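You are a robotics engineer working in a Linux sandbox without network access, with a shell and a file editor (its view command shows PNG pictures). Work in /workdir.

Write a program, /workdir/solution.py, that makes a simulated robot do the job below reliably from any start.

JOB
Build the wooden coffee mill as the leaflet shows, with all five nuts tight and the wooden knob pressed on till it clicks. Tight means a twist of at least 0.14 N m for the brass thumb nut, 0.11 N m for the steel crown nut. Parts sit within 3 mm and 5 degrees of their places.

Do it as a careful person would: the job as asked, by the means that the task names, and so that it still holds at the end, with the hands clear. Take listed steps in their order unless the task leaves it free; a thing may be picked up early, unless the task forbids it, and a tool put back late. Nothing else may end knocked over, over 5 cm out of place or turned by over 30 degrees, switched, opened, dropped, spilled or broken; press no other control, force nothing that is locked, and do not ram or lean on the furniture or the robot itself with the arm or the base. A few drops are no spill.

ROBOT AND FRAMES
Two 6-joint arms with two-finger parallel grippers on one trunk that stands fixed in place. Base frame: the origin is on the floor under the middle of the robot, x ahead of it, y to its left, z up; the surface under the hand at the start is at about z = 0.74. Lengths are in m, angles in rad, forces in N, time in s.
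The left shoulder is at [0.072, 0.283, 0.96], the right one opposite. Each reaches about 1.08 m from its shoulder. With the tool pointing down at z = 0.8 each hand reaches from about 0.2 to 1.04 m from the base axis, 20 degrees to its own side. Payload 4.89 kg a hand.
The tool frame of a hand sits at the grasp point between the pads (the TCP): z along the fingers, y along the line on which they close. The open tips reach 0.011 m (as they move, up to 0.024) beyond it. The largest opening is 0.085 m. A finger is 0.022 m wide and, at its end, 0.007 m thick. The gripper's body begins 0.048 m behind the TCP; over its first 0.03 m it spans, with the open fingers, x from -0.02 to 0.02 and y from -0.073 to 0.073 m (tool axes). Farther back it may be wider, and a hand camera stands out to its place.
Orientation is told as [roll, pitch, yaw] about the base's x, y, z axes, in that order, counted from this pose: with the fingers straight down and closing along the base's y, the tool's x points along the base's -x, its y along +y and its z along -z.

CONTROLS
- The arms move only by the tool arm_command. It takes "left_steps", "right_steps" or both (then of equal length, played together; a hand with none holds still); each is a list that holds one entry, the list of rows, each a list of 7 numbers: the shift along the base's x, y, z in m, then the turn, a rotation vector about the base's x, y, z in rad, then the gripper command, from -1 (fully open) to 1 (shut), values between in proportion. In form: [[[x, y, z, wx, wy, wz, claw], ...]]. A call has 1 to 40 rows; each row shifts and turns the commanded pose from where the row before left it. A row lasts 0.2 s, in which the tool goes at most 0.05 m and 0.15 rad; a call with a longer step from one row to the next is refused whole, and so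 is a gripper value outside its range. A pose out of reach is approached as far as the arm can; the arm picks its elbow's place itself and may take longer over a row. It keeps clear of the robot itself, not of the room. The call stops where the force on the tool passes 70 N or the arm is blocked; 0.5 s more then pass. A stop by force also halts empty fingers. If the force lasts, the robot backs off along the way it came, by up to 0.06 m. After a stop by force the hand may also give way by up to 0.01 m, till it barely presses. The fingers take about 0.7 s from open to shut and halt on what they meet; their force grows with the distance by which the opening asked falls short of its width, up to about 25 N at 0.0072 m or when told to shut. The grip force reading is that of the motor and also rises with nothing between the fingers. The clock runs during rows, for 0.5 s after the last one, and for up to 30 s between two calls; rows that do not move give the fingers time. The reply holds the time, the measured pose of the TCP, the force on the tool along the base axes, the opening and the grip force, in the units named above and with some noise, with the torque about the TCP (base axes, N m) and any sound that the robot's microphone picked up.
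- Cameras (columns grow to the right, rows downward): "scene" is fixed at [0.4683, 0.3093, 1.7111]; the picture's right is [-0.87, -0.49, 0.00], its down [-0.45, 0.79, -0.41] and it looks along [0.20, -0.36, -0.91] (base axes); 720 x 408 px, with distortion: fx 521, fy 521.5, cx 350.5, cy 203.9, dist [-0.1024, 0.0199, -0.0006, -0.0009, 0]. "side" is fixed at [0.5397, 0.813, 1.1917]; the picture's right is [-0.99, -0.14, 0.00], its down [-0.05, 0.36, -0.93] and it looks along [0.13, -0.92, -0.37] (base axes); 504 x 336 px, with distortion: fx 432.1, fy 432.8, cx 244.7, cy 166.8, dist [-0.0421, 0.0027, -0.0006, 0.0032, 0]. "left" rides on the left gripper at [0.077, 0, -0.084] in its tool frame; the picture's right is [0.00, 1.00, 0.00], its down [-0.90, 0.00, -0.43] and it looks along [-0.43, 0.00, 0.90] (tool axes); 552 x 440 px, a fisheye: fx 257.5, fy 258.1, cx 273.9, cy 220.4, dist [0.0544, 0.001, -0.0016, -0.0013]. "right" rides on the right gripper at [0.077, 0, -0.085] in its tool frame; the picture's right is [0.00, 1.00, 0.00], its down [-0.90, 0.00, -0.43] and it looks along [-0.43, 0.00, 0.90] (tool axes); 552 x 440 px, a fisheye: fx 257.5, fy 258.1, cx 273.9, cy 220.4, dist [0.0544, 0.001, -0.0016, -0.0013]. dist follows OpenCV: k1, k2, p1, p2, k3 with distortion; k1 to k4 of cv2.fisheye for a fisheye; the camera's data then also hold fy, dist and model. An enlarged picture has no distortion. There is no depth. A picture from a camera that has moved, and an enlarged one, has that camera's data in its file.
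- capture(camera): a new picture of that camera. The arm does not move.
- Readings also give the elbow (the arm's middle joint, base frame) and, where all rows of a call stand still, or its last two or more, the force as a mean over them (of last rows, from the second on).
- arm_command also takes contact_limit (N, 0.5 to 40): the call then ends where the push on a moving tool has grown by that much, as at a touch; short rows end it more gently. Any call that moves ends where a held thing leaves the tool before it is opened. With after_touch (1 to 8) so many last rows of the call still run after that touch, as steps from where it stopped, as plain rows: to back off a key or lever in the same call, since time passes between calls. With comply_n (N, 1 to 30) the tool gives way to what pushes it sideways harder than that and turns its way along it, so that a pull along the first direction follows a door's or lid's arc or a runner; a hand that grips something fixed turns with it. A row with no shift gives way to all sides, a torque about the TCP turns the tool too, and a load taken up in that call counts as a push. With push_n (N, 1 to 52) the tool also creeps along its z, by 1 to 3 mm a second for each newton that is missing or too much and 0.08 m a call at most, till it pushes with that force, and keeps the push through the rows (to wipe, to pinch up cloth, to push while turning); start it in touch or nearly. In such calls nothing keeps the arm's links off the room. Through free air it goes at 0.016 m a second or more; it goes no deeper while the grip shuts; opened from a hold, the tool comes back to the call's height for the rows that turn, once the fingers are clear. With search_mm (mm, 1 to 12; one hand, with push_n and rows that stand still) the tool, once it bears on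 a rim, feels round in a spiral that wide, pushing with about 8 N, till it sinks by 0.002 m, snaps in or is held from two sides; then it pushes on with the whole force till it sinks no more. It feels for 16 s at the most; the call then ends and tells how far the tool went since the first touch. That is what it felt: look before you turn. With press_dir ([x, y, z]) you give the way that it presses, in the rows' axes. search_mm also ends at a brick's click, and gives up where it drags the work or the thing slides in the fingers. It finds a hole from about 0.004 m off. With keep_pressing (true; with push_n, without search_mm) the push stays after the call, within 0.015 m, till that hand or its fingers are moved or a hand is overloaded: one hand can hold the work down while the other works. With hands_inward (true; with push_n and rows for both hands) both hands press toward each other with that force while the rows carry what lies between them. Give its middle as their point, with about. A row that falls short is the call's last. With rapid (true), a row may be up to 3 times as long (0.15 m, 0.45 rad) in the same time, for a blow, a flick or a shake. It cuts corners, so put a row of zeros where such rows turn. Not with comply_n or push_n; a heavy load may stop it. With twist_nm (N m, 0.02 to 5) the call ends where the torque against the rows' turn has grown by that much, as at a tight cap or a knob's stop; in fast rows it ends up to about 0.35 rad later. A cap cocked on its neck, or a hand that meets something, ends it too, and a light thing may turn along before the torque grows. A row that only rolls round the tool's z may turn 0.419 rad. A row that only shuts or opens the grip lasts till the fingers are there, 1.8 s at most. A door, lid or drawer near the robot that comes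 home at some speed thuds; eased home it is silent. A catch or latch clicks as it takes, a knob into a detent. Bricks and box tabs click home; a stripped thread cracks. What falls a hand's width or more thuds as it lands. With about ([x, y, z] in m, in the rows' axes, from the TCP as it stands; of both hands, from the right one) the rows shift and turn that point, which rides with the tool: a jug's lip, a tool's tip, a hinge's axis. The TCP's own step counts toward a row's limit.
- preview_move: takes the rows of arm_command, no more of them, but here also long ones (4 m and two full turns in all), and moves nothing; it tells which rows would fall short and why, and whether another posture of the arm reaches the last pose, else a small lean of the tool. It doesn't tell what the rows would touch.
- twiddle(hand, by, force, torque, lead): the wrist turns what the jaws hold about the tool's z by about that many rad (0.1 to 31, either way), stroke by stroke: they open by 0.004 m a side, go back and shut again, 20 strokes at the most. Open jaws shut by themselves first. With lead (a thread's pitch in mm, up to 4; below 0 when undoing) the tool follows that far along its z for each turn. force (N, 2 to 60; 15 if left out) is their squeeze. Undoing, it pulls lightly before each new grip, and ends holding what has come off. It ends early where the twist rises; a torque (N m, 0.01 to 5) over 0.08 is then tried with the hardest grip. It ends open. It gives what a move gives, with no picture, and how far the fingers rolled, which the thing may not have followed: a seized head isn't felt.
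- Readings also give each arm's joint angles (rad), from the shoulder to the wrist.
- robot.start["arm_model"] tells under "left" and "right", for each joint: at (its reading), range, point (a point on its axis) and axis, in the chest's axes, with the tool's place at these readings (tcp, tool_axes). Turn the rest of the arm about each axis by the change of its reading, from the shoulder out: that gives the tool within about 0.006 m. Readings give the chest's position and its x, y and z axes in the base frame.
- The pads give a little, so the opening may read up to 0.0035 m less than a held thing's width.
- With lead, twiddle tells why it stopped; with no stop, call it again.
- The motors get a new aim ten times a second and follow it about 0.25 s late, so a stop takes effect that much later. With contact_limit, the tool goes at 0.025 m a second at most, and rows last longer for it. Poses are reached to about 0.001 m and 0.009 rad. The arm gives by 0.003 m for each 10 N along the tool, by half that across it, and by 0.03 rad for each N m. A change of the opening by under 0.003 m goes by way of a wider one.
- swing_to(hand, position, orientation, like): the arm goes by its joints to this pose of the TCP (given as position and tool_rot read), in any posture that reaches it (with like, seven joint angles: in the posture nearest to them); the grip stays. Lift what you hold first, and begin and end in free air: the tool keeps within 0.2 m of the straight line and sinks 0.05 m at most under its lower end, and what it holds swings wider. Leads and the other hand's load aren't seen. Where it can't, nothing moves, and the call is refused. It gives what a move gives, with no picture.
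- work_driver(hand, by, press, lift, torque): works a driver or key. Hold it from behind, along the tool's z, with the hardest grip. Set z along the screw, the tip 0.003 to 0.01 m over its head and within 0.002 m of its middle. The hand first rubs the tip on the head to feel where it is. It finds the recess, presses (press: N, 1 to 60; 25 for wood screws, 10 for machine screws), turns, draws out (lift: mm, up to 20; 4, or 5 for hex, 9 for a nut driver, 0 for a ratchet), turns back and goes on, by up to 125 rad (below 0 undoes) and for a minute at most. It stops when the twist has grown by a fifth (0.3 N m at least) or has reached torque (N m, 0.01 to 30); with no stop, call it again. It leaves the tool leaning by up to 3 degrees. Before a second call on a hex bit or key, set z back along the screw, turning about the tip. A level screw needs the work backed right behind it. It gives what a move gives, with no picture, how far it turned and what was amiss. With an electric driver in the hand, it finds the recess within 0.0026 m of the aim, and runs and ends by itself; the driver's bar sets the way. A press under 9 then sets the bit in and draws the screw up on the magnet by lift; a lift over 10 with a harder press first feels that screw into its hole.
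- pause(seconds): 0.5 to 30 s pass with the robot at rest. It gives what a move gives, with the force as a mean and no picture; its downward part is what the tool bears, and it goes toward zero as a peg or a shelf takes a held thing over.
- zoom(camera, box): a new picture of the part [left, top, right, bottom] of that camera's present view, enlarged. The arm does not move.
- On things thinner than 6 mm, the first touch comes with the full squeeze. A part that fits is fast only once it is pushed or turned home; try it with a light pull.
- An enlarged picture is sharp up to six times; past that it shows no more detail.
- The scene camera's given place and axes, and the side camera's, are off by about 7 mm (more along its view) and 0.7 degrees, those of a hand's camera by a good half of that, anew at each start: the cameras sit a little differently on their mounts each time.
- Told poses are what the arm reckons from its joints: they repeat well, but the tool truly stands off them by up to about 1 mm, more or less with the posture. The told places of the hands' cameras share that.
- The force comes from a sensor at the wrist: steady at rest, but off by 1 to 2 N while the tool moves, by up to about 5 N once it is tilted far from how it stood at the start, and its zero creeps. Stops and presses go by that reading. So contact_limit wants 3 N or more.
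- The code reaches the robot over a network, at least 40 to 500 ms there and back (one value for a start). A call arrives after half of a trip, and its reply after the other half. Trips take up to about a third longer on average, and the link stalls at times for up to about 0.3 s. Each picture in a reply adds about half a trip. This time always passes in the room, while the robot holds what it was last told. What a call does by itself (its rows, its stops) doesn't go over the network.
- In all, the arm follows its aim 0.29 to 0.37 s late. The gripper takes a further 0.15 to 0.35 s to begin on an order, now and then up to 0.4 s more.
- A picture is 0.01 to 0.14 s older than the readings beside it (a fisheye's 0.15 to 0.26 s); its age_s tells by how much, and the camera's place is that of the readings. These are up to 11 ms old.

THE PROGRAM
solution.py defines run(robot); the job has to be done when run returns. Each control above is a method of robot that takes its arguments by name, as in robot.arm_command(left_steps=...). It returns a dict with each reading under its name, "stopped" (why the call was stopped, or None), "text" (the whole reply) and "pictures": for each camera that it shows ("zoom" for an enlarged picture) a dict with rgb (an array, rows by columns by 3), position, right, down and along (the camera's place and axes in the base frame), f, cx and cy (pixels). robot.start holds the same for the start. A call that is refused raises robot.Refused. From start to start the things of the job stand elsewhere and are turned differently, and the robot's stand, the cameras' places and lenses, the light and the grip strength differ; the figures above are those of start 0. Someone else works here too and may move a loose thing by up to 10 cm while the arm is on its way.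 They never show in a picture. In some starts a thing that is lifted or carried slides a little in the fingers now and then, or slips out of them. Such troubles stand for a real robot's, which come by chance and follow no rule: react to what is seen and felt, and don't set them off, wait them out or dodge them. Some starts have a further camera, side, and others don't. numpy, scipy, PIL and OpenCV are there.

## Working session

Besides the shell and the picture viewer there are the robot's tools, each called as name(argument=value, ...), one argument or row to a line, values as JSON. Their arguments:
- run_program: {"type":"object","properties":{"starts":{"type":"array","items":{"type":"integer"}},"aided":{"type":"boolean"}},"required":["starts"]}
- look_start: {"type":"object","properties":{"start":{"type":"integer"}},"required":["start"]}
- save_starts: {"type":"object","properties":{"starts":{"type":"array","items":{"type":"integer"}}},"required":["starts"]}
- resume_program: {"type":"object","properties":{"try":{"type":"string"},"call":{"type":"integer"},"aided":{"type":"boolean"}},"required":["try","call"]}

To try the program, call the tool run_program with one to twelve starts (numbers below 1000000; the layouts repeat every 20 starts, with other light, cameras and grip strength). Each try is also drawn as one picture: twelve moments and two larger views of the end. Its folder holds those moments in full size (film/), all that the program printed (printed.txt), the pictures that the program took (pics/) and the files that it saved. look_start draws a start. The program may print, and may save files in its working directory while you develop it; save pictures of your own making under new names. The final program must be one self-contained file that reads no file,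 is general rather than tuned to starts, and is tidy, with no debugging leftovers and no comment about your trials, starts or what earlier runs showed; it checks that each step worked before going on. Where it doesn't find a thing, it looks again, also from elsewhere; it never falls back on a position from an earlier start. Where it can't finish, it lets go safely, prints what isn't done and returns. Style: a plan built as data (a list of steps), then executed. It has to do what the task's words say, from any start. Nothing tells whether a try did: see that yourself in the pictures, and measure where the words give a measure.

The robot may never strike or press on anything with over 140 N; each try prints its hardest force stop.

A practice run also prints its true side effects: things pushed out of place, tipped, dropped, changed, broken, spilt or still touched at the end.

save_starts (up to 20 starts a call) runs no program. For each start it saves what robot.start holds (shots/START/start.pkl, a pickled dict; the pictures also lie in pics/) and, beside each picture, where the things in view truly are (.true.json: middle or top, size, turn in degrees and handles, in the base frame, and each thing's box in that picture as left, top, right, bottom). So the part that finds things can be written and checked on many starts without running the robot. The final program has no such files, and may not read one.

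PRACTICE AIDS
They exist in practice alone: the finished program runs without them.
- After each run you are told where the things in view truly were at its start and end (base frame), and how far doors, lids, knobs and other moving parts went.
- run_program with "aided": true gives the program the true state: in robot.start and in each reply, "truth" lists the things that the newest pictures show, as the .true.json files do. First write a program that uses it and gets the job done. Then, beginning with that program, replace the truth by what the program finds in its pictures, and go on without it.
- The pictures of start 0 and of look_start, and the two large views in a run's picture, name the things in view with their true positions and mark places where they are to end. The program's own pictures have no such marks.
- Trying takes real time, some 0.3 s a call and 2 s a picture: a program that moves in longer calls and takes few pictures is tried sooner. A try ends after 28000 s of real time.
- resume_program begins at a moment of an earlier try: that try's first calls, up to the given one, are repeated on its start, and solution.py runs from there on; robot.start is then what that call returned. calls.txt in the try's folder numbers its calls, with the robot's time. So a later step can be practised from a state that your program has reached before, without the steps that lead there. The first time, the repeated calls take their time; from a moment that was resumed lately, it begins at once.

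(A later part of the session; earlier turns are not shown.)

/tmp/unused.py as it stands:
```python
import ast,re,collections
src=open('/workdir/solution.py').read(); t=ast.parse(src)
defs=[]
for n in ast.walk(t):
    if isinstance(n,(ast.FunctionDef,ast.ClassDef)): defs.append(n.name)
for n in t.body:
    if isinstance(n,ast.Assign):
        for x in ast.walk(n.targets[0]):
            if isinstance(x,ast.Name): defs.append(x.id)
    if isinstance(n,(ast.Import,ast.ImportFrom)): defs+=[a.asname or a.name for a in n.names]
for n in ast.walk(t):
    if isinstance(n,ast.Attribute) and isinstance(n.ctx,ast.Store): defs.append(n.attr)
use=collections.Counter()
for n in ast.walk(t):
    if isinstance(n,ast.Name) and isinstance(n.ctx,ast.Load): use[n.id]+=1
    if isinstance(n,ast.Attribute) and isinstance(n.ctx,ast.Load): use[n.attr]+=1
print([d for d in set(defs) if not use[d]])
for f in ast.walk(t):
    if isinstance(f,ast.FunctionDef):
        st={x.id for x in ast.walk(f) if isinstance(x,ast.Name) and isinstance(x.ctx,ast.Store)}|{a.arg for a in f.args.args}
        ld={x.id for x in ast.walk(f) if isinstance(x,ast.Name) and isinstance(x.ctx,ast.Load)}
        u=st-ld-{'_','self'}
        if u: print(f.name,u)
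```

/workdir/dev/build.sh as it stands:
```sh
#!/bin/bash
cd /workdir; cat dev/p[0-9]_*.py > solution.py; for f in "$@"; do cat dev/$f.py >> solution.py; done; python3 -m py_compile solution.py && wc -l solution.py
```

```bash
cd /workdir && sed -n '770,866p;947,1111p' runs/039_start58/log.txt | grep -v "  err" | grep -v "cand \(rack\|top\|drawer\|hopper\|crank\|grind\|spacer\|lock\|crown\|knob\)" | grep -v "^#.*arm_command left  p" | sed 's/ T=\[[^]]*\]//' | cut -c1-200 | grep -v "^#.* r=\[[^]]*\] F=[^w]* w=0.0[3-9][0-9]* g=0" | head -90; sed -n '1491,1531p' runs/039_start58/log.txt | grep -v "  err" | tail -8 | cut -c1-260
```

```text
   ===== 17 put thumb nut 4 on its stud real 1165 07:37:03
   choose thumb nut right w 0.022 lean 0.00 crowd 0.8 rolls 1.64 -0.10 seat [ 0.614 -0.101  0.84 ] [0. 0. 1.]
   locate thumb nut v373 score 0.95 at [ 0.6847 -0.1628] yaw 0.0 moved [-0.3 -0.8] 0.0
   choose thumb nut right w 0.022 lean 0.00 crowd 0.5 rolls 1.64 -0.10 seat [ 0.614 -0.101  0.84 ] [0. 0. 1.]
#378 s17 t=936.7 (1.0s) arm_command right  p=[0.6849, -0.1626, 0.7682] r=[0.002, -0.003, 1.833] F=[0.65, 0.57, 0.17] w=0.0 g=18.4  
   PRINT put thumb nut 4 on its stud: the fingers did not close on the thumb nut
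   cand mill 0.66(0.663,-0.058,88) 0.27(0.710,-0.060,89) 0.25(0.617,-0.055,86)
   cand ring burr 0.87(0.681,-0.238,0) 0.51(0.660,-0.435,0) 0.50(0.590,-0.435,0)
   cand thumb nut 0.96(0.774,-0.135,0) 0.55(0.573,-0.365,0) 0.46(0.502,-0.289,0) 0.38(0.958,-0.232,0) 0.35(0.959,-0.176,0) 0.35(0.565,-0.238,0)
   choose thumb nut right w 0.022 lean 0.00 crowd 0.0 rolls 1.89 -0.08 seat [ 0.615 -0.103  0.84 ] [0. 0. 1.]
   locate thumb nut v405 score 0.96 at [ 0.7733 -0.1356] yaw 0.0 moved [-0.7 -0.6] 0.0
   choose thumb nut right w 0.022 lean 0.00 crowd 0.0 rolls 1.89 -0.08 seat [ 0.615 -0.103  0.84 ] [0. 0. 1.]
#410 s17 t=1006.4 (1.1s) arm_command right  p=[0.7737, -0.135, 0.768] r=[-0.002, -0.002, 2.091] F=[0.71, 0.27, -0.1] w=0.0217 g=22.7  
   track v411 0.95 [-0.1  0.4 -1.4]
#412 s17 t=1008.6 (1.8s) arm_command right  p=[0.7735, -0.1352, 0.7926] r=[-0.002, -0.002, 2.091] F=[0.6, 0.6, -0.3] w=0.0217 g=22.9  
#413 s17 t=1013.7 (5.3s) arm_command right  p=[0.6935, -0.0845, 0.899] r=[0.003, -0.005, 0.227] F=[0.8, -0.3, -0.8] w=0.0217 g=22.5  
   locate mill v414 score 0.63 at [ 0.6627 -0.0585] yaw -93.0 moved [-0.4 -0.2] -0.8
   locate stud v415 score 0.43 at [ 0.6149 -0.102 ] yaw 12.0 moved [0.5 0.1] 0.0
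   track v416 0.96 [-0.1  0.4 -1.4]
#417 s17 t=1016.6 (2.3s) arm_command right  p=[0.6155, -0.1022, 0.8886] r=[-0.002, -0.003, 0.208] F=[0.5, 1.1, -0.4] w=0.0217 g=22.2  
#418 s17 t=1017.9 (1.1s) arm_command right  p=[0.6154, -0.1021, 0.8787] r=[-0.002, -0.003, 0.208] F=[0.7, 0.6, -0.4] w=0.0217 g=23.0  
#419 s17 t=1019.7 (1.5s) arm_command right  p=[0.6153, -0.1021, 0.8786] r=[-0.002, -0.003, 0.208] F=[0.75, 0.52, -0.3] w=0.0217 g=22.5  
#420 s17 t=1022.0 (3.0s) arm_command right {'contact_limit': 4} p=[0.6149, -0.1023, 0.8679] r=[-0.002, -0.003, 0.206] F=[0.5, 0.3, 0.5] w=0.0213 g=22.5 STOP stopped in row 8 (right hand): touch 
   LOWER thumb nut True off [-0.3 -0.4 -0.1]
   ===== 18 tighten thumb nut 4 real 1275 07:38:53
   ===== 19 put the ring burr in real 1423 07:41:21
   choose ring burr right w 0.048 lean 0.00 crowd 0.0 rolls -0.08 0.13 seat [ 0.663 -0.059  0.818] [0. 0. 1.]
   locate ring burr v462 score 0.91 at [ 0.6801 -0.2382] yaw 0.0 moved [-0.9 -0.2] 0.0
   choose ring burr right w 0.048 lean 0.00 crowd 0.0 rolls -0.08 0.13 seat [ 0.663 -0.059  0.818] [0. 0. 1.]
#466 s19 t=1146.9 (3.0s) arm_command right  p=[0.6801, -0.2378, 0.7789] r=[0.002, 0.0, -0.007] F=[0.81, 0.61, -0.23] w=0.0471 g=22.9  
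   track v467 0.96 [ 0.1 -0.1 -0.4]
#468 s19 t=1149.0 (3.0s) arm_command right  p=[0.6801, -0.2377, 0.8038] r=[0.002, 0.002, -0.007] F=[1.0, 0.2, -1.8] w=0.0471 g=22.9  
#469 s19 t=1151.4 (2.2s) arm_command right  p=[0.6925, -0.1899, 0.9109] r=[0.002, 0.0, 0.103] F=[0.6, -0.6, -0.4] w=0.0 g=16.5 STOP stopped in row 9 (right hand): the held thing left the tool; the com
#470 s19 t=1152.8 (1.2s) arm_command right  p=[0.6911, -0.1933, 0.9107] r=[0.0, 0.002, 0.094] F=[0.81, 0.36, -0.42] w=0.0 g=17.0  
   PRINT put the ring burr in: the right hand was stopped: stopped in row 9 (right hand): the held thing left the tool; the commanded pose is now the measured one
#473 s19 t=1154.8 (1.3s) arm_command right  p=[0.6919, -0.1938, 0.9105] r=[0.0, 0.002, 0.094] F=[0.94, 0.51, -0.43] w=0.008 g=0.1  
#474 s19 t=1156.7 (1.6s) arm_command right  p=[0.6907, -0.1939, 0.9408] r=[0.0, 0.0, 0.094] F=[0.9, 0.1, -0.4] w=0.008 g=0.0  
#475 s19 t=1160.8 (3.3s) arm_command right  p=[0.45, -0.4596, 1.0795] r=[0.0, -0.004, -0.002] F=[1.1, 0.8, -0.3] w=0.008 g=0.0  
#483 s19 t=1176.1 (3.3s) arm_command right  p=[0.4298, 0.0488, 1.0829] r=[0.0, -0.004, -0.002] F=[1.0, 0.1, -0.5] w=0.008 g=0.0  
#485 s19 t=1178.9 (2.0s) arm_command right  p=[0.6598, 0.048, 1.0825] r=[0.0, 0.0, -0.002] F=[0.6, 0.5, -0.3] w=0.008 g=0.2  
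#487 s19 t=1181.4 (1.9s) arm_command right  p=[0.779, 0.0484, 1.1048] r=[0.003, -0.248, -0.002] F=[0.7, 0.7, -0.5] w=0.008 g=0.1  
#489 s19 t=1184.4 (1.7s) arm_command right  p=[0.7791, -0.2521, 1.105] r=[0.004, -0.25, -0.002] F=[0.5, 0.5, -0.4] w=0.008 g=0.0  
#491 s19 t=1186.9 (1.8s) arm_command right  p=[0.6597, -0.2511, 1.0829] r=[0.001, 0.0, -0.002] F=[1.1, 0.8, -0.5] w=0.008 g=0.1  
#493 s19 t=1189.7 (1.7s) arm_command right  p=[0.4299, -0.2519, 1.0822] r=[0.001, 0.0, -0.002] F=[1.0, 0.6, -0.6] w=0.008 g=0.1  
   cand mill 0.70(0.662,-0.059,88) 0.26(0.659,-0.013,3) 0.21(0.586,-0.094,16)
   cand ring burr 0.88(0.677,-0.240,0) 0.55(0.590,-0.432,0) 0.52(0.660,-0.429,0)
   cand ring burr 0.49(0.654,-0.049,0) 0.44(0.653,-0.010,0) 0.44(0.672,-0.013,0)
   cand ring burr 0.88(0.677,-0.240,0) 0.55(0.590,-0.432,0) 0.52(0.660,-0.429,0)
#495 s19 t=1204.8 (10.6s) arm_command right  p=[0.7571, -0.2417, 0.8072] r=[0.001, 0.0, -0.002] F=[0.8, 0.7, -0.7] w=0.008 g=0.0  
   locate ring burr v496 score 0.90 at [ 0.6768 -0.24  ] yaw 0.0 moved [-0.2 -0. ] 0.0
   choose ring burr right w 0.048 lean 0.00 crowd 0.0 rolls -0.07 -0.12 seat [ 0.662 -0.059  0.818] [0. 0. 1.]
#497 s19 t=1206.6 (1.2s) arm_command right  p=[0.757, -0.2417, 0.8072] r=[0.001, 0.0, -0.002] F=[0.6, 0.6, -0.4] w=0.008 g=0.0  
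   locate ring burr v498 score 0.90 at [ 0.6768 -0.2401] yaw 0.0 moved [-0. -0.] 0.0
   choose ring burr right w 0.048 lean 0.00 crowd 0.0 rolls -0.07 -0.12 seat [ 0.662 -0.059  0.818] [0. 0. 1.]
#502 s19 t=1215.5 (2.8s) arm_command right  p=[0.6774, -0.2403, 0.7789] r=[0.001, 0.0, -0.002] F=[1.03, 0.62, -0.31] w=0.0464 g=22.6  
   track v503 0.91 [0.1 0.5 0.1]
#504 s19 t=1218.1 (2.6s) arm_command right  p=[0.677, -0.2404, 0.8033] r=[0.001, -0.002, -0.002] F=[0.7, 0.8, -0.8] w=0.0 g=18.3 STOP stopped in row 5 (right hand): the held thing left the tool; the c
   PRINT put the ring burr in: the right hand was stopped: stopped in row 5 (right hand): the held thing left the tool; the commanded pose is now the measured one
#507 s19 t=1220.1 (1.2s) arm_command right  p=[0.677, -0.2404, 0.8032] r=[0.001, 0.0, -0.002] F=[0.92, 0.77, -0.85] w=0.008 g=0.0  
#508 s19 t=1222.0 (1.6s) arm_command right  p=[0.6772, -0.2402, 0.8336] r=[0.001, -0.002, -0.002] F=[1.2, 0.5, -0.7] w=0.008 g=0.1  
#509 s19 t=1226.5 (3.6s) arm_command right  p=[0.4498, -0.4592, 1.0804] r=[0.001, -0.002, -0.002] F=[1.3, 0.7, -0.5] w=0.008 g=0.1  
#517 s19 t=1242.0 (2.8s) arm_command right  p=[0.4289, -0.1109, 1.0832] r=[0.0, 0.0, -0.002] F=[1.1, 0.5, -0.4] w=0.008 g=0.0  
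#519 s19 t=1244.8 (2.0s) arm_command right  p=[0.6585, -0.1105, 1.0827] r=[0.001, 0.0, -0.002] F=[0.4, 0.5, -0.6] w=0.008 g=0.0  
#521 s19 t=1247.3 (1.9s) arm_command right  p=[0.7778, -0.1111, 1.1053] r=[-0.002, -0.25, -0.002] F=[0.9, 0.7, -0.7] w=0.008 g=0.0  
#523 s19 t=1250.2 (2.1s) arm_command right  p=[0.7775, -0.4105, 1.1053] r=[-0.002, -0.252, -0.002] F=[0.6, 1.0, -0.7] w=0.008 g=0.0  
#525 s19 t=1252.7 (2.0s) arm_command right  p=[0.6595, -0.4109, 1.0834] r=[0.003, 0.002, -0.002] F=[1.1, 0.4, 0.0] w=0.008 g=0.2  
#527 s19 t=1255.5 (2.0s) arm_command right  p=[0.4299, -0.4106, 1.0825] r=[0.003, 0.002, -0.002] F=[1.1, 0.1, -0.5] w=0.008 g=0.0  
   cand mill 0.69(0.663,-0.058,88) 0.27(0.617,-0.057,88) 0.25(0.710,-0.060,88)
   cand ring burr 0.87(0.678,-0.240,0) 0.50(0.590,-0.435,0) 0.50(0.660,-0.435,0)
   cand ring burr 0.36(0.700,-0.054,0) 0.30(0.693,-0.072,0) 0.29(0.654,-0.062,0)
   cand ring burr 0.87(0.678,-0.240,0) 0.50(0.590,-0.435,0) 0.50(0.660,-0.435,0)
#529 s19 t=1270.8 (9.8s) arm_command right  p=[0.7576, -0.2405, 0.8076] r=[0.003, 0.002, -0.002] F=[1.3, 0.4, -0.4] w=0.008 g=0.3  
   locate ring burr v530 score 0.91 at [ 0.6765 -0.2401] yaw 0.0 moved [-1.5 -0.1] 0.0
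   choose ring burr right w 0.048 lean 0.00 crowd 0.0 rolls -0.07 -0.12 seat [ 0.663 -0.058  0.818] [0. 0. 1.]
#531 s19 t=1272.6 (1.4s) arm_command right  p=[0.7564, -0.2409, 0.8077] r=[0.003, 0.002, -0.002] F=[1.1, 0.7, -0.5] w=0.008 g=0.0  
   locate ring burr v532 score 0.91 at [ 0.6768 -0.2404] yaw 0.0 moved [ 0.3 -0.3] 0.0
   choose ring burr right w 0.048 lean 0.00 crowd 0.0 rolls -0.07 -0.12 seat [ 0.663 -0.058  0.818] [0. 0. 1.]
#537 s19 t=1283.0 (2.5s) arm_command right  p=[0.6771, -0.2405, 0.7793] r=[0.003, 0.002, -0.002] F=[0.74, 0.22, -0.29] w=0.0464 g=22.9  
   track v538 0.90 [ 0.1  0.2 -0.1]
#539 s19 t=1285.2 (2.7s) arm_command right  p=[0.6769, -0.2404, 0.8039] r=[0.003, 0.002, -0.002] F=[0.7, 0.2, -2.0] w=0.0464 g=22.7  
#540 s19 t=1288.5 (5.3s) arm_command right  p=[0.7415, -0.0411, 0.9105] r=[0.003, 0.0, 0.227] F=[0.5, 0.0, -1.7] w=0.0464 g=23.1  
   locate mill v541 score 0.45 at [ 0.6624 -0.0584] yaw -92.9 moved [-0.9 -0.1] -0.8
   locate hole in the plate v542 score 0.63 at [ 0.6624 -0.0583] yaw 12.1 moved [0.  0.1] 0.0
   track v543 0.89 [0.1 0.3 0.3]
#544 s19 t=1291.5 (2.8s) arm_command right  p=[0.6627, -0.0576, 0.8868] r=[0.0, 0.005, 0.211] F=[1.3, 0.5, -1.7] w=0.0464 g=22.3  
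#545 s19 t=1292.7 (1.2s) arm_command right  p=[0.663, -0.0575, 0.877] r=[0.0, 0.003, 0.211] F=[0.7, 0.6, -2.0] w=0.0464 g=22.4  
#546 s19 t=1294.4 (1.6s) arm_command right  p=[0.6628, -0.0575, 0.8767] r=[0.0, 0.005, 0.211] F=[1.2, 0.9, -1.8] w=0.0464 g=22.9  
#547 s19 t=1296.1 (1.8s) arm_command right  p=[0.6628, -0.0583, 0.8767] r=[0.0, 0.005, 0.211] F=[0.7, 0.6, -1.9] w=0.0464 g=22.8  
#548 s19 t=1299.4 (4.6s) arm_command right {'contact_limit': 4} p=[0.6624, -0.0584, 0.8571] r=[0.0, 0.005, 0.211] F=[1.0, 0.4, -0.3] w=0.0464 g=22.7 STOP stopped in row 13 (right hand): touch 
   LOWER ring burr True off [-0.4 -0.2 -0.2]
#753 s28 t=1735.8 (1.9s) arm_command right  p=[0.661, 0.0093, 0.9679] r=[-0.004, 0.0, 0.53] F=[0.6, 0.5, -0.7] T=[-0.09, 0.09, -0.02] w=0.0255 g=22.5  
#754 s28 t=1737.6 (2.5s) arm_command right  p=[0.661, 0.0093, 0.9679] r=[-0.004, 0.0, 0.53] F=[0.67, 0.84, -0.89] T=[-0.15, 0.11, 0.0] w=0.0255 g=22.6  
#755 s28 t=1741.8 (11.7s) arm_command right {'contact_limit': 4} p=[0.6609, 0.009, 0.9407] r=[-0.005, 0.002, 0.53] F=[0.9, 0.8, 0.1] T=[-0.23, 0.12, -0.02] w=0.0255 g=22.8 STOP stopped in row 17 (right hand): touch 
#756 s28 t=1743.4 (6.4s) arm_command right {'contact_limit': 6} p=[0.6614, 0.009, 0.9392] r=[-0.007, 0.002, 0.53] F=[0.7, 0.4, 2.1] T=[-0.37, 0.03, -0.02] w=0.0255 g=22.5 STOP stopped in row 5 (right hand): touch heard: snap
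   LOWER knob True off [ 0.1 -0.3 -1.7]
#757 s28 t=1745.4 (3.7s) arm_command right  p=[0.6615, 0.009, 0.9383] r=[0.0, 0.006, 0.531] F=[0.86, 0.88, -0.5] T=[-0.2, 0.14, -0.02] w=0.0357 g=0.1  
#758 s28 t=1747.2 (1.1s) arm_command right  p=[0.6612, 0.0092, 0.9686] r=[0.0, 0.006, 0.531] F=[0.7, 1.3, -0.9] T=[-0.2, 0.1, -0.05] w=0.0357 g=0.0  
   ===== 29 turn the crank to the side real 2344 07:56:42
```

```bash
cd /workdir && dev/build.sh && awk 'length>120' solution.py; python3 /tmp/unused.py; grep -n "open(\|pickle\|truth\|print(" solution.py; grep -n "#" solution.py | grep -v "# ----" ; mkdir -p bak4 && cp dev/p[0-9]_*.py bak4/ && cp solution.py bak4/final1.py && md5sum solution.py
```

```text
1834 solution.py
['run', '__mul__', '__call__', '__len__', '__add__']
right_way_round {'view'}
1823:            print(f"{title}: {trouble}")
1832:            print("Not done:", "; ".join(title for title, *_ in PLAN[index:]))
1834:    print("The coffee mill is built.")
4d90a50d800bdf6ae0c663466ee9fb32  solution.py
```

run_program(
  starts=[55],
)

```text
start 55: the program ran to its end; ended at 1613 s after 688 calls; force stops 0; side effects: none; picture: runs/040_start55/film.png
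truly, at the start (base frame, m): mill frame middle [0.549, 0.049, 0.794], turned -30.0 degrees; grounds drawer middle [0.512, 0.237, 0.761], turned -128.0 degrees; mill wall panel middle [0.757, 0.178, 0.781], turned -101.0 degrees; mill wall panel middle [0.792, 0.171, 0.781], turned -101.0 degrees; mill wall panel middle [0.827, 0.165, 0.781], turned -101.0 degrees; mill front rail middle [0.721, 0.185, 0.759], turned -101.0 degrees; mill top plate middle [0.767, -0.018, 0.745], turned -93.0 degrees; steel ring burr middle [0.815, -0.169, 0.752], turned -98.0 degrees; burr spindle middle [0.811, 0.099, 0.806], turned -101.0 degrees; copper bean hopper middle [0.701, -0.266, 0.76], turned 178.0 degrees; steel spacer middle [0.533, -0.193, 0.746], turned 6.0 degrees; notched grind wheel middle [0.912, -0.284, 0.744], turned -141.0 degrees; black lock ring middle [0.669, -0.109, 0.744], turned 152.0 degrees; mill crank arm middle [0.727, -0.167, 0.753], turned -100.0 degrees; brass thumb nut middle [0.5, -0.143, 0.746], turned 177.0 degrees; brass thumb nut middle [0.455, -0.222, 0.746], turned -179.0 degrees
truly, at the end (base frame, m): mill frame middle [0.547, 0.049, 0.794], turned -32.0 degrees; grounds drawer middle [0.541, 0.037, 0.775], turned -32.0 degrees; mill wall panel middle [0.585, 0.025, 0.789], turned -122.0 degrees; mill wall panel middle [0.571, 0.087, 0.789], turned 148.0 degrees; mill wall panel middle [0.509, 0.073, 0.789], turned -122.0 degrees; mill front rail middle [0.524, 0.011, 0.811], turned 148.0 degrees; mill top plate middle [0.548, 0.048, 0.829], turned -32.0 degrees; steel ring burr middle [0.548, 0.049, 0.83], turned -85.0 degrees; burr spindle middle [0.548, 0.049, 0.871], turned -31.0 degrees; copper bean hopper middle [0.548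, 0.049, 0.854], turned 148.0 degrees; steel spacer middle [0.548, 0.049, 0.88], turned 18.0 degrees; notched grind wheel middle [0.548, 0.049, 0.89], turned -98.0 degrees; black lock ring middle [0.548, 0.048, 0.898], turned 164.0 degrees; mill crank arm middle [0.574, 0.031, 0.914], turned -33.0 degrees; brass thumb nut middle [0.484, 0.034, 0.84], turned 167.0 degrees; brass thumb nut middle [0.562, -0.015, 0.84], turned 176.0 degrees
The coffee mill is built.
```

View /workdir/runs/040_start55/film.png

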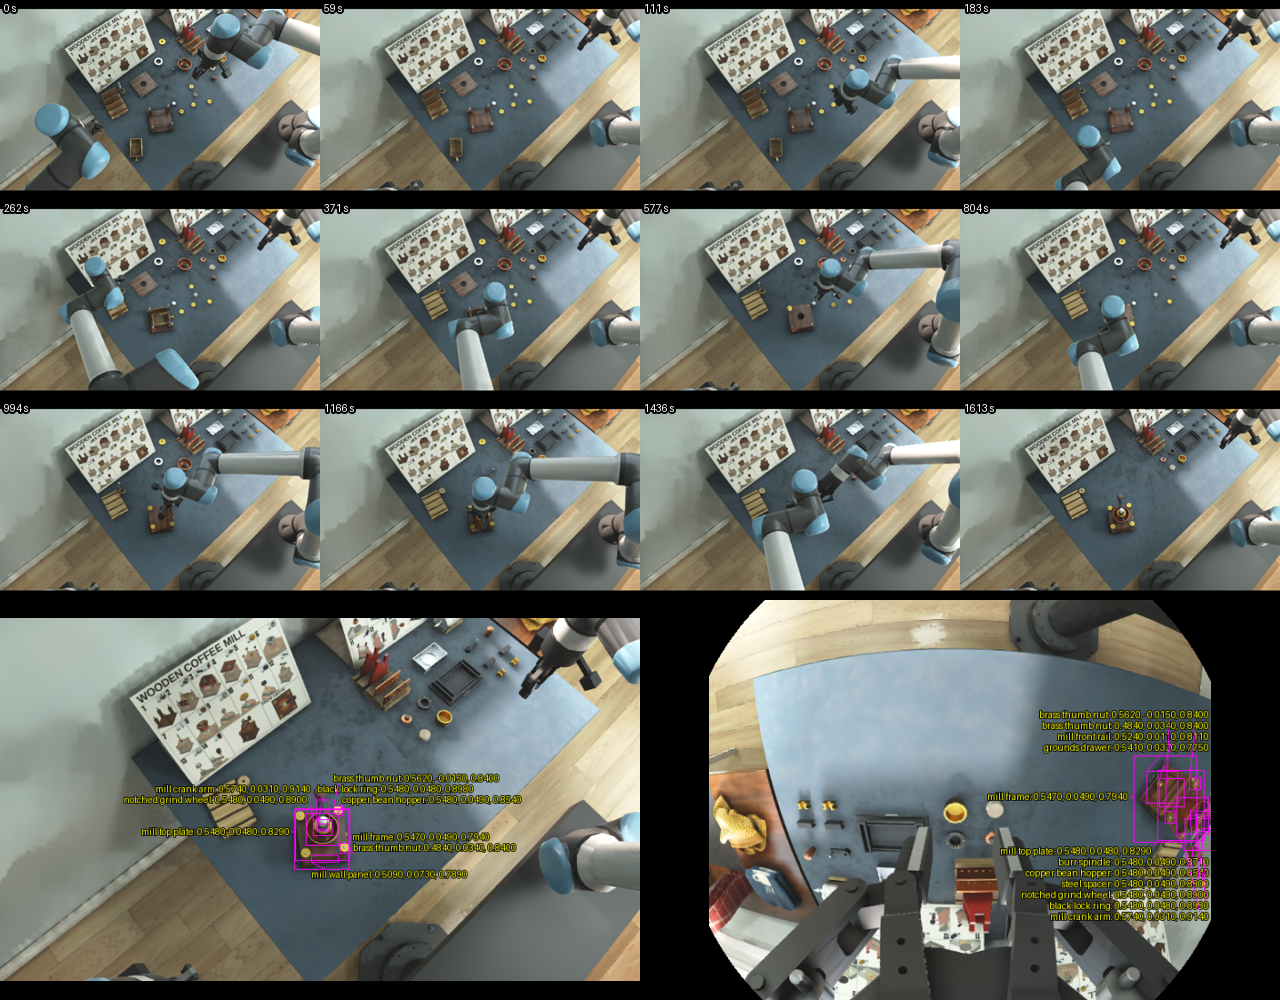

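```bash
cd /workdir; ls runs/040_start55/film; ls runs/040_start55/pics | grep png | tail -6; cat runs/040_start55/printed.txt; grep -c twiddle runs/040_start55/calls.txt
```

```text
00_0s.png
01_59s.png
02_111s.png
03_183s.png
04_262s.png
05_371s.png
06_577s.png
07_804s.png
08_994s.png
09_1166s.png
10_1436s.png
11_1613s.png
726_zoom.png
727_zoom.png
728_zoom.png
744_zoom.png
745_zoom.png
746_zoom.png
The coffee mill is built.
5
```

```bash
cd /workdir && cat > dev/end.py <<'E'
import sys,glob,cv2,numpy as np
out=[]
for r in sys.argv[1:]:
    d=glob.glob(f'/workdir/runs/{r}_*')[0]
    p=sorted(glob.glob(d+'/pics/*_zoom.png'),key=lambda s:int(s.split('/')[-1].split('_')[0]))[-3:]
    ims=[cv2.imread(f) for f in (p[0],p[2])]
    ims=[cv2.resize(i,(int(i.shape[1]*330/i.shape[0]),330),interpolation=cv2.INTER_AREA) for i in ims]
    row=np.hstack(ims); row=np.pad(row,((0,0),(0,max(0,760-row.shape[1])),(0,0)))[:,:760]
    cv2.putText(row,d.split('/')[-1],(4,16),0,0.55,(0,255,255),1); out.append(row)
cv2.imwrite('/workdir/my/end.png',np.vstack(out))
E
python3 dev/end.py 040
```

```text
(no output)
```

View /workdir/my/end.png

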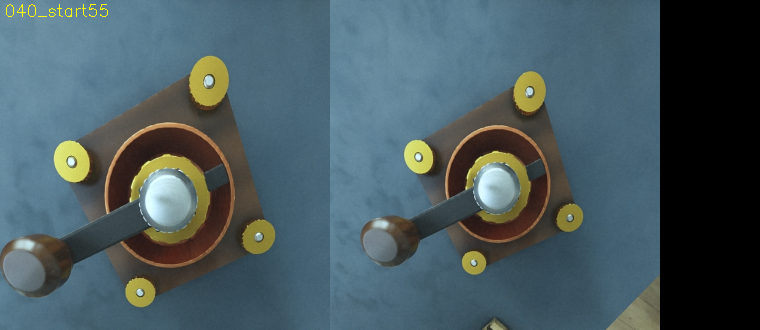

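run_program(
  starts=[30],
)

```text
start 30: the program ran to its end; ended at 1902 s after 834 calls; force stops 0; side effects: none; picture: runs/041_start30/film.png
truly, at the start (base frame, m): mill frame middle [0.564, -0.012, 0.794], turned 7.0 degrees; grounds drawer middle [0.415, 0.179, 0.761], turned 45.0 degrees; mill wall panel middle [0.643, 0.186, 0.781], turned -82.0 degrees; mill wall panel middle [0.679, 0.19, 0.781], turned -82.0 degrees; mill wall panel middle [0.715, 0.195, 0.781], turned -82.0 degrees; mill front rail middle [0.608, 0.181, 0.759], turned -82.0 degrees; mill top plate middle [0.708, 0.005, 0.745], turned -90.0 degrees; steel ring burr middle [0.694, -0.125, 0.752], turned -92.0 degrees; burr spindle middle [0.72, 0.127, 0.806], turned -82.0 degrees; copper bean hopper middle [0.699, -0.214, 0.76], turned -84.0 degrees; steel spacer middle [0.36, -0.214, 0.746], turned -27.0 degrees; notched grind wheel middle [0.606, -0.123, 0.744], turned 92.0 degrees; black lock ring middle [0.519, 0.141, 0.744], turned 5.0 degrees; mill crank arm middle [0.865, -0.25, 0.753], turned -10.0 degrees; brass thumb nut middle [0.467, -0.325, 0.746], turned 120.0 degrees; brass thumb nut middle [0.472, -0.131, 0.746], turned -71.0 degrees
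truly, at the end (base frame, m): mill frame middle [0.562, -0.013, 0.794], turned 7.0 degrees; grounds drawer middle [0.564, -0.026, 0.775], turned 7.0 degrees; mill wall panel middle [0.606, -0.007, 0.789], turned -83.0 degrees; mill wall panel middle [0.557, 0.031, 0.789], turned -173.0 degrees; mill wall panel middle [0.517, -0.019, 0.789], turned 97.0 degrees; mill front rail middle [0.567, -0.057, 0.811], turned 7.0 degrees; mill top plate middle [0.563, -0.013, 0.829], turned 97.0 degrees; steel ring burr middle [0.562, -0.013, 0.83], turned -115.0 degrees; burr spindle middle [0.562, -0.013, 0.871], turned -173.0 degrees; copper bean hopper middle [0.562, -0.013, 0.854], turned 6.0 degrees; steel spacer middle [0.562, -0.013, 0.88], turned 6.0 degrees; notched grind wheel middle [0.562, -0.013, 0.89], turned 23.0 degrees; black lock ring middle [0.562, -0.013, 0.898], turned -7.0 degrees; mill crank arm middle [0.594, -0.01, 0.914], turned 6.0 degrees; brass thumb nut middle [0.522, -0.064, 0.84], turned 155.0 degrees; brass thumb nut middle [0.613, -0.053, 0.84], turned -63.0 degrees
put the right wall in: the wall panel has slipped from the fingers
put the crown nut on: the right hand was stopped: stopped in row 5 (right hand): the held thing left the tool; the commanded pose is now the measured one
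The coffee mill is built.
```

```bash
cd /workdir; python3 dev/end.py 041; python3 - <<'E'
import cv2,numpy as np
a=cv2.imread('/workdir/my/end.png'); f=cv2.imread('/workdir/runs/041_start30/film.png')[:600]
f=cv2.resize(f,(1000,469),interpolation=cv2.INTER_AREA)
cv2.imwrite('/workdir/my/end.png',np.vstack([f,np.pad(a,((0,0),(0,240),(0,0)))]))
E
grep -c twiddle runs/041_start30/calls.txt
```

```text
7
```

View /workdir/my/end.png

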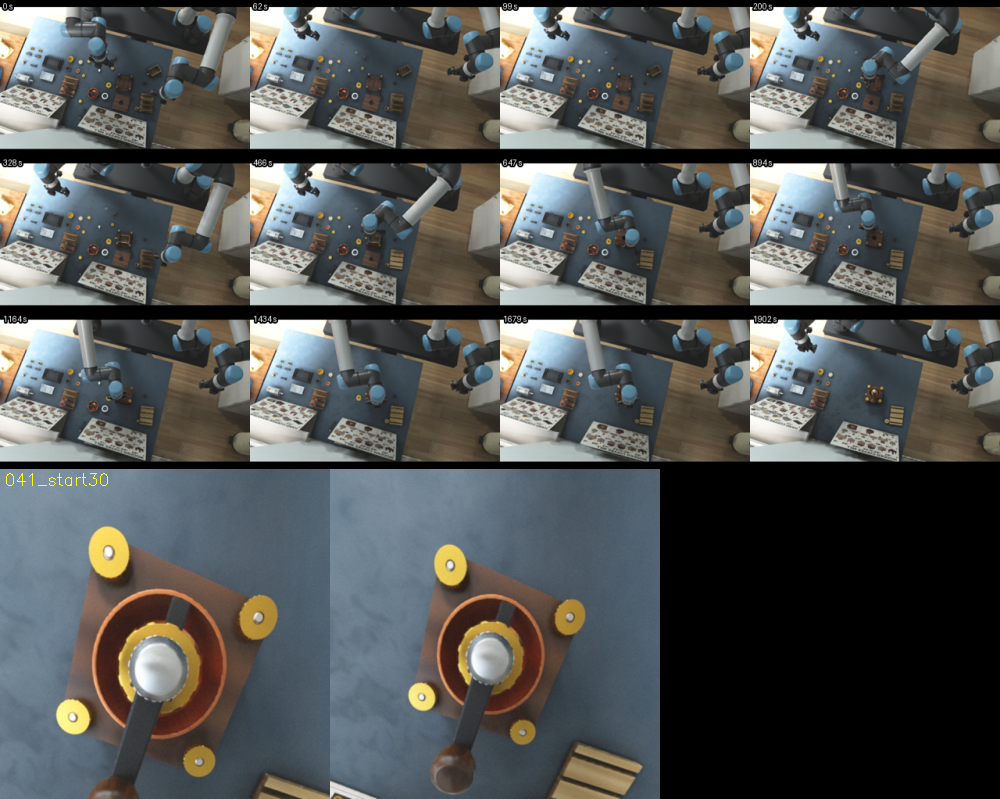

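```bash
cd /workdir && for r in 040_start55 041_start30; do echo $r; grep -B1 twiddle runs/$r/calls.txt | tr '\n' ';' | sed 's/--;/\n/g'; echo; done; grep -h twiddle runs/039_start58/log.txt runs/038_start52/log.txt runs/036_start36/log.txt | sed 's/p=.*STOP/STOP/' | cut -c1-220
```

```text
040_start55
238 549.5 s arm_command;239 562.6 s twiddle;
299 708.9 s arm_command;300 723.7 s twiddle;
360 867.8 s arm_command;361 880.6 s twiddle;
418 1030.8 s arm_command;419 1043.8 s twiddle;
618 1479.8 s arm_command;619 1494.0 s twiddle;
041_start30
321 742.3 s arm_command;322 764.9 s twiddle;323 786.3 s twiddle;
393 941.4 s arm_command;394 954.0 s twiddle;
462 1111.3 s arm_command;463 1119.9 s twiddle;464 1134.7 s twiddle;
525 1278.0 s arm_command;526 1292.2 s twiddle;
782 1803.9 s arm_command;783 1817.4 s twiddle;
#253 s12 t=597.9 (22.6s) twiddle right {'by': 2, 'force': 15, 'torque': 0.2, 'lead': 1.0} STOP the twist at the wrist rose to the torque asked for fingers rolled: 0.122 | strokes: 2 | stopped: the twist at the wrist rose
#310 s14 t=743.4 (18.5s) twiddle right {'by': 2, 'force': 15, 'torque': 0.2, 'lead': 1.0} STOP the twist at the wrist rose to the torque asked for fingers rolled: 0.803 | strokes: 2 | stopped: the twist at the wrist rose
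#369 s16 t=906.5 (23.0s) twiddle left {'by': 2, 'force': 15, 'torque': 0.2, 'lead': 1.0} STOP the twist at the wrist rose to the torque asked for fingers rolled: 1.344 | strokes: 2 | stopped: the twist at the wrist rose 
#459 s18 t=1132.3 (20.5s) twiddle right {'by': 2, 'force': 15, 'torque': 0.2, 'lead': 1.0} STOP the twist at the wrist rose to the torque asked for fingers rolled: 0.122 | strokes: 2 | stopped: the twist at the wrist ros
#730 s27 t=1692.2 (31.6s) twiddle right {'by': 2, 'force': 15, 'torque': 0.16, 'lead': 1.0} STOP the twist at the wrist rose to the torque asked for fingers rolled: 0.873 | strokes: 2 | stopped: the twist at the wrist ro
#273 s12 t=582.6 (15.2s) twiddle left {'by': 2, 'force': 15, 'torque': 0.2, 'lead': 1.0} STOP the twist at the wrist rose to the torque asked for fingers rolled: 0.0 | strokes: 2 | stopped: the twist at the wrist rose to
#334 s14 t=724.3 (13.6s) twiddle left {'by': 2, 'force': 15, 'torque': 0.2, 'lead': 1.0} STOP the twist at the wrist rose to the torque asked for fingers rolled: 0.14 | strokes: 2 | stopped: the twist at the wrist rose t
#410 s16 t=921.5 (14.5s) twiddle right {'by': 2, 'force': 15, 'torque': 0.2, 'lead': 1.0} STOP the twist at the wrist rose to the torque asked for fingers rolled: 0.122 | strokes: 2 | stopped: the twist at the wrist rose
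#468 s18 t=1065.6 (15.3s) twiddle right {'by': 2, 'force': 15, 'torque': 0.2, 'lead': 1.0} STOP the twist at the wrist rose to the torque asked for fingers rolled: 0.14 | strokes: 2 | stopped: the twist at the wrist rose
#681 s27 t=1497.1 (42.5s) twiddle right {'by': 2, 'force': 15, 'torque': 0.16, 'lead': 1.0} STOP the twist at the wrist rose to the torque asked for fingers rolled: 0.227 | strokes: 2 | stopped: the twist at the wrist ro
#343 s12 t=819.4 (24.5s) twiddle left {'by': 2, 'force': 15, 'torque': 0.2, 'lead': 1.0} STOP the twist at the wrist rose to the torque asked for fingers rolled: 0.314 | strokes: 2 | stopped: the twist at the wrist rose 
#408 s14 t=974.9 (13.3s) twiddle left {'by': 2, 'force': 15, 'torque': 0.2, 'lead': 1.0} STOP the twist at the wrist rose to the torque asked for fingers rolled: 0.14 | strokes: 2 | stopped: the twist at the wrist rose t
#476 s16 t=1163.5 (19.6s) twiddle left {'by': 2, 'force': 15, 'torque': 0.2, 'lead': 1.0} STOP the twist at the wrist rose to the torque asked for fingers rolled: 0.541 | strokes: 2 | stopped: the twist at the wrist rose
#535 s18 t=1338.6 (22.5s) twiddle left {'by': 2, 'force': 15, 'torque': 0.2, 'lead': 1.0} STOP the twist at the wrist rose to the torque asked for fingers rolled: 1.379 | strokes: 2 | stopped: the twist at the wrist rose
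#871 s27 t=2085.6 (36.8s) twiddle left {'by': 2, 'force': 15, 'torque': 0.16, 'lead': 1.0} STOP the twist at the wrist rose to the torque asked for fingers rolled: 0.244 | strokes: 2 | stopped: the twist at the wrist ros
```

run_program(
  starts=[33],
)

```text
start 33: the program ran to its end; ended at 1883 s after 933 calls; force stops 0; side effects: none; picture: runs/042_start33/film.png
truly, at the start (base frame, m): mill frame middle [0.448, 0.137, 0.794], turned 86.0 degrees; grounds drawer middle [0.399, 0.296, 0.761], turned 41.0 degrees; mill wall panel middle [0.636, 0.299, 0.781], turned -92.0 degrees; mill wall panel middle [0.672, 0.298, 0.781], turned -92.0 degrees; mill wall panel middle [0.708, 0.296, 0.781], turned -92.0 degrees; mill front rail middle [0.6, 0.3, 0.759], turned -92.0 degrees; mill top plate middle [0.689, 0.113, 0.745], turned -174.0 degrees; steel ring burr middle [0.712, 0.002, 0.752], turned -179.0 degrees; burr spindle middle [0.702, 0.228, 0.806], turned -92.0 degrees; copper bean hopper middle [0.704, -0.183, 0.76], turned -104.0 degrees; steel spacer middle [0.561, 0.057, 0.746], turned 72.0 degrees; notched grind wheel middle [0.361, 0.023, 0.744], turned 86.0 degrees; black lock ring middle [0.533, -0.021, 0.744], turned -180.0 degrees; mill crank arm middle [0.645, -0.035, 0.753], turned -99.0 degrees; brass thumb nut middle [0.598, 0.166, 0.746], turned -172.0 degrees; brass thumb nut middle [0.747, -0.08, 0.746], turned -92.0 degrees
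truly, at the end (base frame, m): mill frame middle [0.446, 0.138, 0.794], turned 84.0 degrees; grounds drawer middle [0.459, 0.137, 0.775], turned 84.0 degrees; mill wall panel middle [0.45, 0.183, 0.789], turned 174.0 degrees; mill wall panel middle [0.402, 0.143, 0.789], turned 84.0 degrees; mill wall panel middle [0.441, 0.094, 0.789], turned 174.0 degrees; mill front rail middle [0.491, 0.133, 0.811], turned -96.0 degrees; mill top plate middle [0.446, 0.138, 0.829], turned -96.0 degrees; steel ring burr middle [0.445, 0.138, 0.83], turned -169.0 degrees; burr spindle middle [0.446, 0.138, 0.871], turned 87.0 degrees; copper bean hopper middle [0.445, 0.138, 0.854], turned 82.0 degrees; steel spacer middle [0.445, 0.138, 0.88], turned -53.0 degrees; notched grind wheel middle [0.445, 0.138, 0.89], turned 52.0 degrees; black lock ring middle [0.445, 0.138, 0.898], turned -170.0 degrees; mill crank arm middle [0.448, 0.17, 0.914], turned 87.0 degrees; brass thumb nut middle [0.487, 0.087, 0.84], turned -164.0 degrees; brass thumb nut middle [0.405, 0.189, 0.84], turned -116.0 degrees
put the crown nut on: the crown nut has slipped from the fingers
turn the crank to the side: the crank does not stay where it is turned
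turn the crank to the side: the crank does not stay where it is turned
The coffee mill is built.
```

```bash
cd /workdir; cat dev/tools.py | head -60; tail -250 runs/042_start33/calls.txt | awk '{printf "%s:%s%s ", $1, substr($4,1,1), ""} END{print ""}'; ls runs/042_start33/pics | grep png | sort -n | tail -75 | tr '\n' ' '; sed -n 1,243p dev/p1_vision.py | grep -n "class View" -A32
```

```text
import pickle,sys,json,glob,os
exec(''.join(open(f).read() for f in sorted(glob.glob('/workdir/dev/p[0-9]_*.py'))))
exec(open('/workdir/dev/truth.py').read())
np.set_printoptions(precision=4,suppress=True,linewidth=160)
def mount(x): return Pose(x[:3],rot_vec(x[3:6]))
def load(path,E=None):
    d=json.load(open(path[:-4]+'.json')); d['rgb']=cv2.imread(path)[:,:,::-1].copy(); return View(d,E)
def rect(v,pose,half,res,ex=(1,0,0),ey=(0,1,0),grid=0.005,gain=1.0):
    hx,hy=(half,half) if np.isscalar(half) else half
    xs=np.arange(-hx,hx,res); ys=np.arange(hy,-hy,-res)
    X,Y=np.meshgrid(xs,ys); P=pose(X[...,None]*np.array(ex)+Y[...,None]*np.array(ey))
    im=np.clip(sample(v.rgb,v.project(P))*float(gain),0,255).astype(np.uint8).copy()
    if grid:
        for g in np.arange(-int(hx/grid),int(hx/grid)+1):
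            for h in np.arange(-int(hy/grid),int(hy/grid)+1):
                cv2.circle(im,(int(round((g*grid+hx)/res)),int(round((hy-h*grid)/res))),1,(255,0,0) if g==0 or h==0 else (0,255,0),-1)
    return im
def draw(v,O,im=None,col=(0,255,0),gain=1.0):
    im=np.clip(v.rgb*float(gain),0,255).astype(np.uint8) if im is None else im
    for u in v.project(O.points):
        if 0<=u[0]<im.shape[1]-1 and 0<=u[1]<im.shape[0]-1: im[int(round(u[1])),int(round(u[0]))]=col; im[int(round(u[1])),int(round(u[0]))+1 if u[0]<im.shape[1]-2 else 0]=col
    return im
def sheet(path,ims,cols,labels=None):
    h=max(i.shape[0] for i in ims); w=max(i.shape[1] for i in ims); rows=-(-len(ims)//cols)
    M=np.zeros((rows*h,cols*w,3),np.uint8)
    for k,i in enumerate(ims):
        i=np.ascontiguousarray(i).copy()
        if labels: cv2.putText(i,str(labels[k]),(3,13),0,0.45,(255,255,0),1)
        M[k//cols*h:k//cols*h+i.shape[0],k%cols*w:k%cols*w+i.shape[1]]=i
    cv2.imwrite(path,M[:,:,::-1])
def tri(obs):
    def res(x): return np.concatenate([(v.project(x)-np.array(uv))/v.scale(x) for v,uv in obs])
    s=least_squares(res,[0.7,0,0.78]); return s.x,np.abs(s.fun).max()
def onz(v,uv,z):
    d=v.camera.R@np.r_[(np.array(uv)-v.centre)/v.f,1]; return v.camera.p+d*(z-v.camera.p[2])/d[2]
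def lv(path,mnt=None):
    d=pickle.load(open(path,'rb')); v=View(dict(rgb=cv2.imdecode(d['jpg'],1),f=d['f'],cx=d['cx'],cy=d['cy']),Pose(d['hp'],d['hR']),mnt[d['side']] if mnt else Pose(d['mp'],d['mR'])); v.d=d; v.n=int(os.path.basename(path)[1:-4]); return v
def lvs(run,mnt=None): return [lv(p,mnt) for p in sorted(glob.glob(f'/workdir/runs/{run}*/v*.pkl'))]

def survey_views(i): return [lv(p) for p in sorted(glob.glob(f'/workdir/runs/0*_start{i}/v*.pkl')) if p.split('/')[3][:3] in('008','009','010')]
def mosaic(views,area=(0.28,1.12,-0.52,0.40),step=0.002,z=TABLE):
    xs=np.arange(area[1],area[0],-step); ys=np.arange(area[3],area[2],-step)
    P=np.dstack([*np.meshgrid(xs,ys,indexing='ij'),np.full((len(xs),len(ys)),z)])
    out=np.zeros((*P.shape[:2],3)); W=np.full(P.shape[:2],1e-9)
    for v in views:
        uv=v.project(P); r,c=v.rgb.shape[:2]
        w=np.clip(np.minimum(np.minimum(uv[...,0],c-1-uv[...,0]),np.minimum(uv[...,1],r-1-uv[...,1])),0,None)**6
        out+=sample(cv2.GaussianBlur(v.rgb,(0,0),1),uv)*w[...,None]; W+=w
    return np.clip(out/W[...,None],0,255).astype(np.uint8)
_sv=survey_views
def survey_views(i):
    vs=_sv(i)
    for side in ('left','right'):
        own=[v for v in vs if v.d['side']==side]; m=np.median([v.table_warmth for v in own])
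        for v in own: v.table_warmth=min(v.table_warmth,m+0.02)
    return vs
684:a 685:a 686:a 687:a 688:a 689:a 690:a 691:a 692:a 693:a 694:a 695:a 696:a 697:a 698:a 699:a 700:a 701:a 702:a 703:a 704:a 705:t 706:a 707:a 708:a 709:a 710:a 711:a 712:a 713:a 714:a 715:z 716:a 717:a 718:a 719:a 720:a 721:z 722:a 723:a 724:z 725:z 726:z 727:a 728:a 729:a 730:a 731:a 732:a 733:a 734:a 735:a 736:a 737:z 738:z 739:z 740:a 741:a 742:a 743:a 744:a 745:a 746:a 747:a 748:a 749:a 750:a 751:a 752:a 753:a 754:z 755:z 756:z 757:a 758:a 759:a 760:a 761:a 762:a 763:a 764:a 765:a 766:a 767:a 768:a 769:a 770:a 771:a 772:z 773:z 774:z 775:a 776:a 777:a 778:a 779:a 780:a 781:a 782:a 783:a 784:a 785:a 786:a 787:a 788:a 789:z 790:z 791:z 792:a 793:a 794:a 795:a 796:a 797:a 798:a 799:a 800:a 801:a 802:a 803:a 804:a 805:a 806:a 807:a 808:a 809:z 810:a 811:z 812:a 813:z 814:a 815:a 816:z 817:a 818:z 819:a 820:z 821:a 822:z 823:a 824:z 825:a 826:z 827:a 828:a 829:a 830:z 831:z 832:z 833:a 834:a 835:a 836:a 837:a 838:a 839:a 840:a 841:a 842:a 843:a 844:a 845:z 846:z 847:z 848:a 849:a 850:a 851:a 852:a 853:a 854:a 855:a 856:a 857:a 858:a 859:a 860:a 861:z 862:z 863:z 864:a 865:a 866:a 867:a 868:a 869:a 870:a 871:a 872:a 873:a 874:a 875:a 876:a 877:z 878:z 879:z 880:a 881:a 882:a 883:a 884:a 885:a 886:a 887:a 888:a 889:a 890:a 891:a 892:a 893:a 894:z 895:a 896:z 897:a 898:z 899:a 900:a 901:z 902:a 903:z 904:a 905:z 906:a 907:z 908:a 909:z 910:a 911:z 912:a 913:a 914:a 915:z 916:z 917:z 918:a 919:a 920:a 921:a 922:a 923:a 924:a 925:a 926:a 927:a 928:a 929:a 930:z 931:z 932:z 933:a 
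656_zoom.png 662_zoom.png 664_zoom.png 666_zoom.png 669_zoom.png 671_zoom.png 673_zoom.png 675_zoom.png 678_zoom.png 680_zoom.png 682_zoom.png 684_zoom.png 687_zoom.png 689_zoom.png 691_zoom.png 696_zoom.png 699_zoom.png 700_zoom.png 701_zoom.png 714_zoom.png 715_zoom.png 716_zoom.png 775_zoom.png 781_zoom.png 784_zoom.png 785_zoom.png 786_zoom.png 797_zoom.png 798_zoom.png 799_zoom.png 814_zoom.png 815_zoom.png 816_zoom.png 832_zoom.png 833_zoom.png 834_zoom.png 850_zoom.png 851_zoom.png 852_zoom.png 870_zoom.png 872_zoom.png 874_zoom.png 877_zoom.png 879_zoom.png 881_zoom.png 883_zoom.png 885_zoom.png 887_zoom.png 891_zoom.png 892_zoom.png 893_zoom.png 907_zoom.png 908_zoom.png 909_zoom.png 923_zoom.png 924_zoom.png 925_zoom.png 939_zoom.png 940_zoom.png 941_zoom.png 956_zoom.png 958_zoom.png 960_zoom.png 963_zoom.png 966_zoom.png 968_zoom.png 970_zoom.png 972_zoom.png 974_zoom.png 978_zoom.png 979_zoom.png 980_zoom.png 993_zoom.png 994_zoom.png 995_zoom.png 153:class View:
154-    """An enlarged (undistorted) picture of a hand's camera, and where that hand stood."""
155-
156-    def __init__(self, picture, hand_pose, mount):
157-        self.rgb = np.ascontiguousarray(picture["rgb"], np.uint8)
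158-        self.f, self.centre = float(picture["f"]), np.array([picture["cx"], picture["cy"]], float)
159-        self.hand_pose, self.camera = hand_pose, hand_pose * mount
160-        self.logarithm = np.log(self.rgb.astype(np.float32) + 25.0)
161-        smooth = cv2.GaussianBlur(self.rgb.astype(np.float32), (0, 0), 1.5)
162-        self.warmth = np.log(smooth + 10.0) @ np.float32([1.0, -0.3, -0.7])
163-        self.table_warmth = np.percentile(self.warmth[::4, ::4], 15)
164-        self._gradients = {}
165-
166-    def project(self, points):
167-        local = (np.asarray(points, float) - self.camera.p) @ self.camera.R
168-        return local[..., :2] / np.maximum(local[..., 2:], 1e-3) * self.f + self.centre
169-
170-    def scale(self, point):
171-        """Pixels per metre at a point."""
172-        return self.f / max(0.02, (point - self.camera.p) @ self.camera.R[:, 2])
173-
174-    def inside(self, uv, margin=3):
175-        rows, columns = self.rgb.shape[:2]
176-        return ((uv[..., 0] > margin) & (uv[..., 0] < columns - 1 - margin)
177-                & (uv[..., 1] > margin) & (uv[..., 1] < rows - 1 - margin))
178-
179-    def tint(self):
180-        """For each pixel, how much warmer its colour is than the table, which is the coldest thing around."""
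181-        return self.warmth - self.table_warmth
182-
183-    def gradients(self, blur):
184-        """Slopes of the logarithmic colours along columns and rows, scaled to the height of a step."""
185-        if blur not in self._gradients:
```

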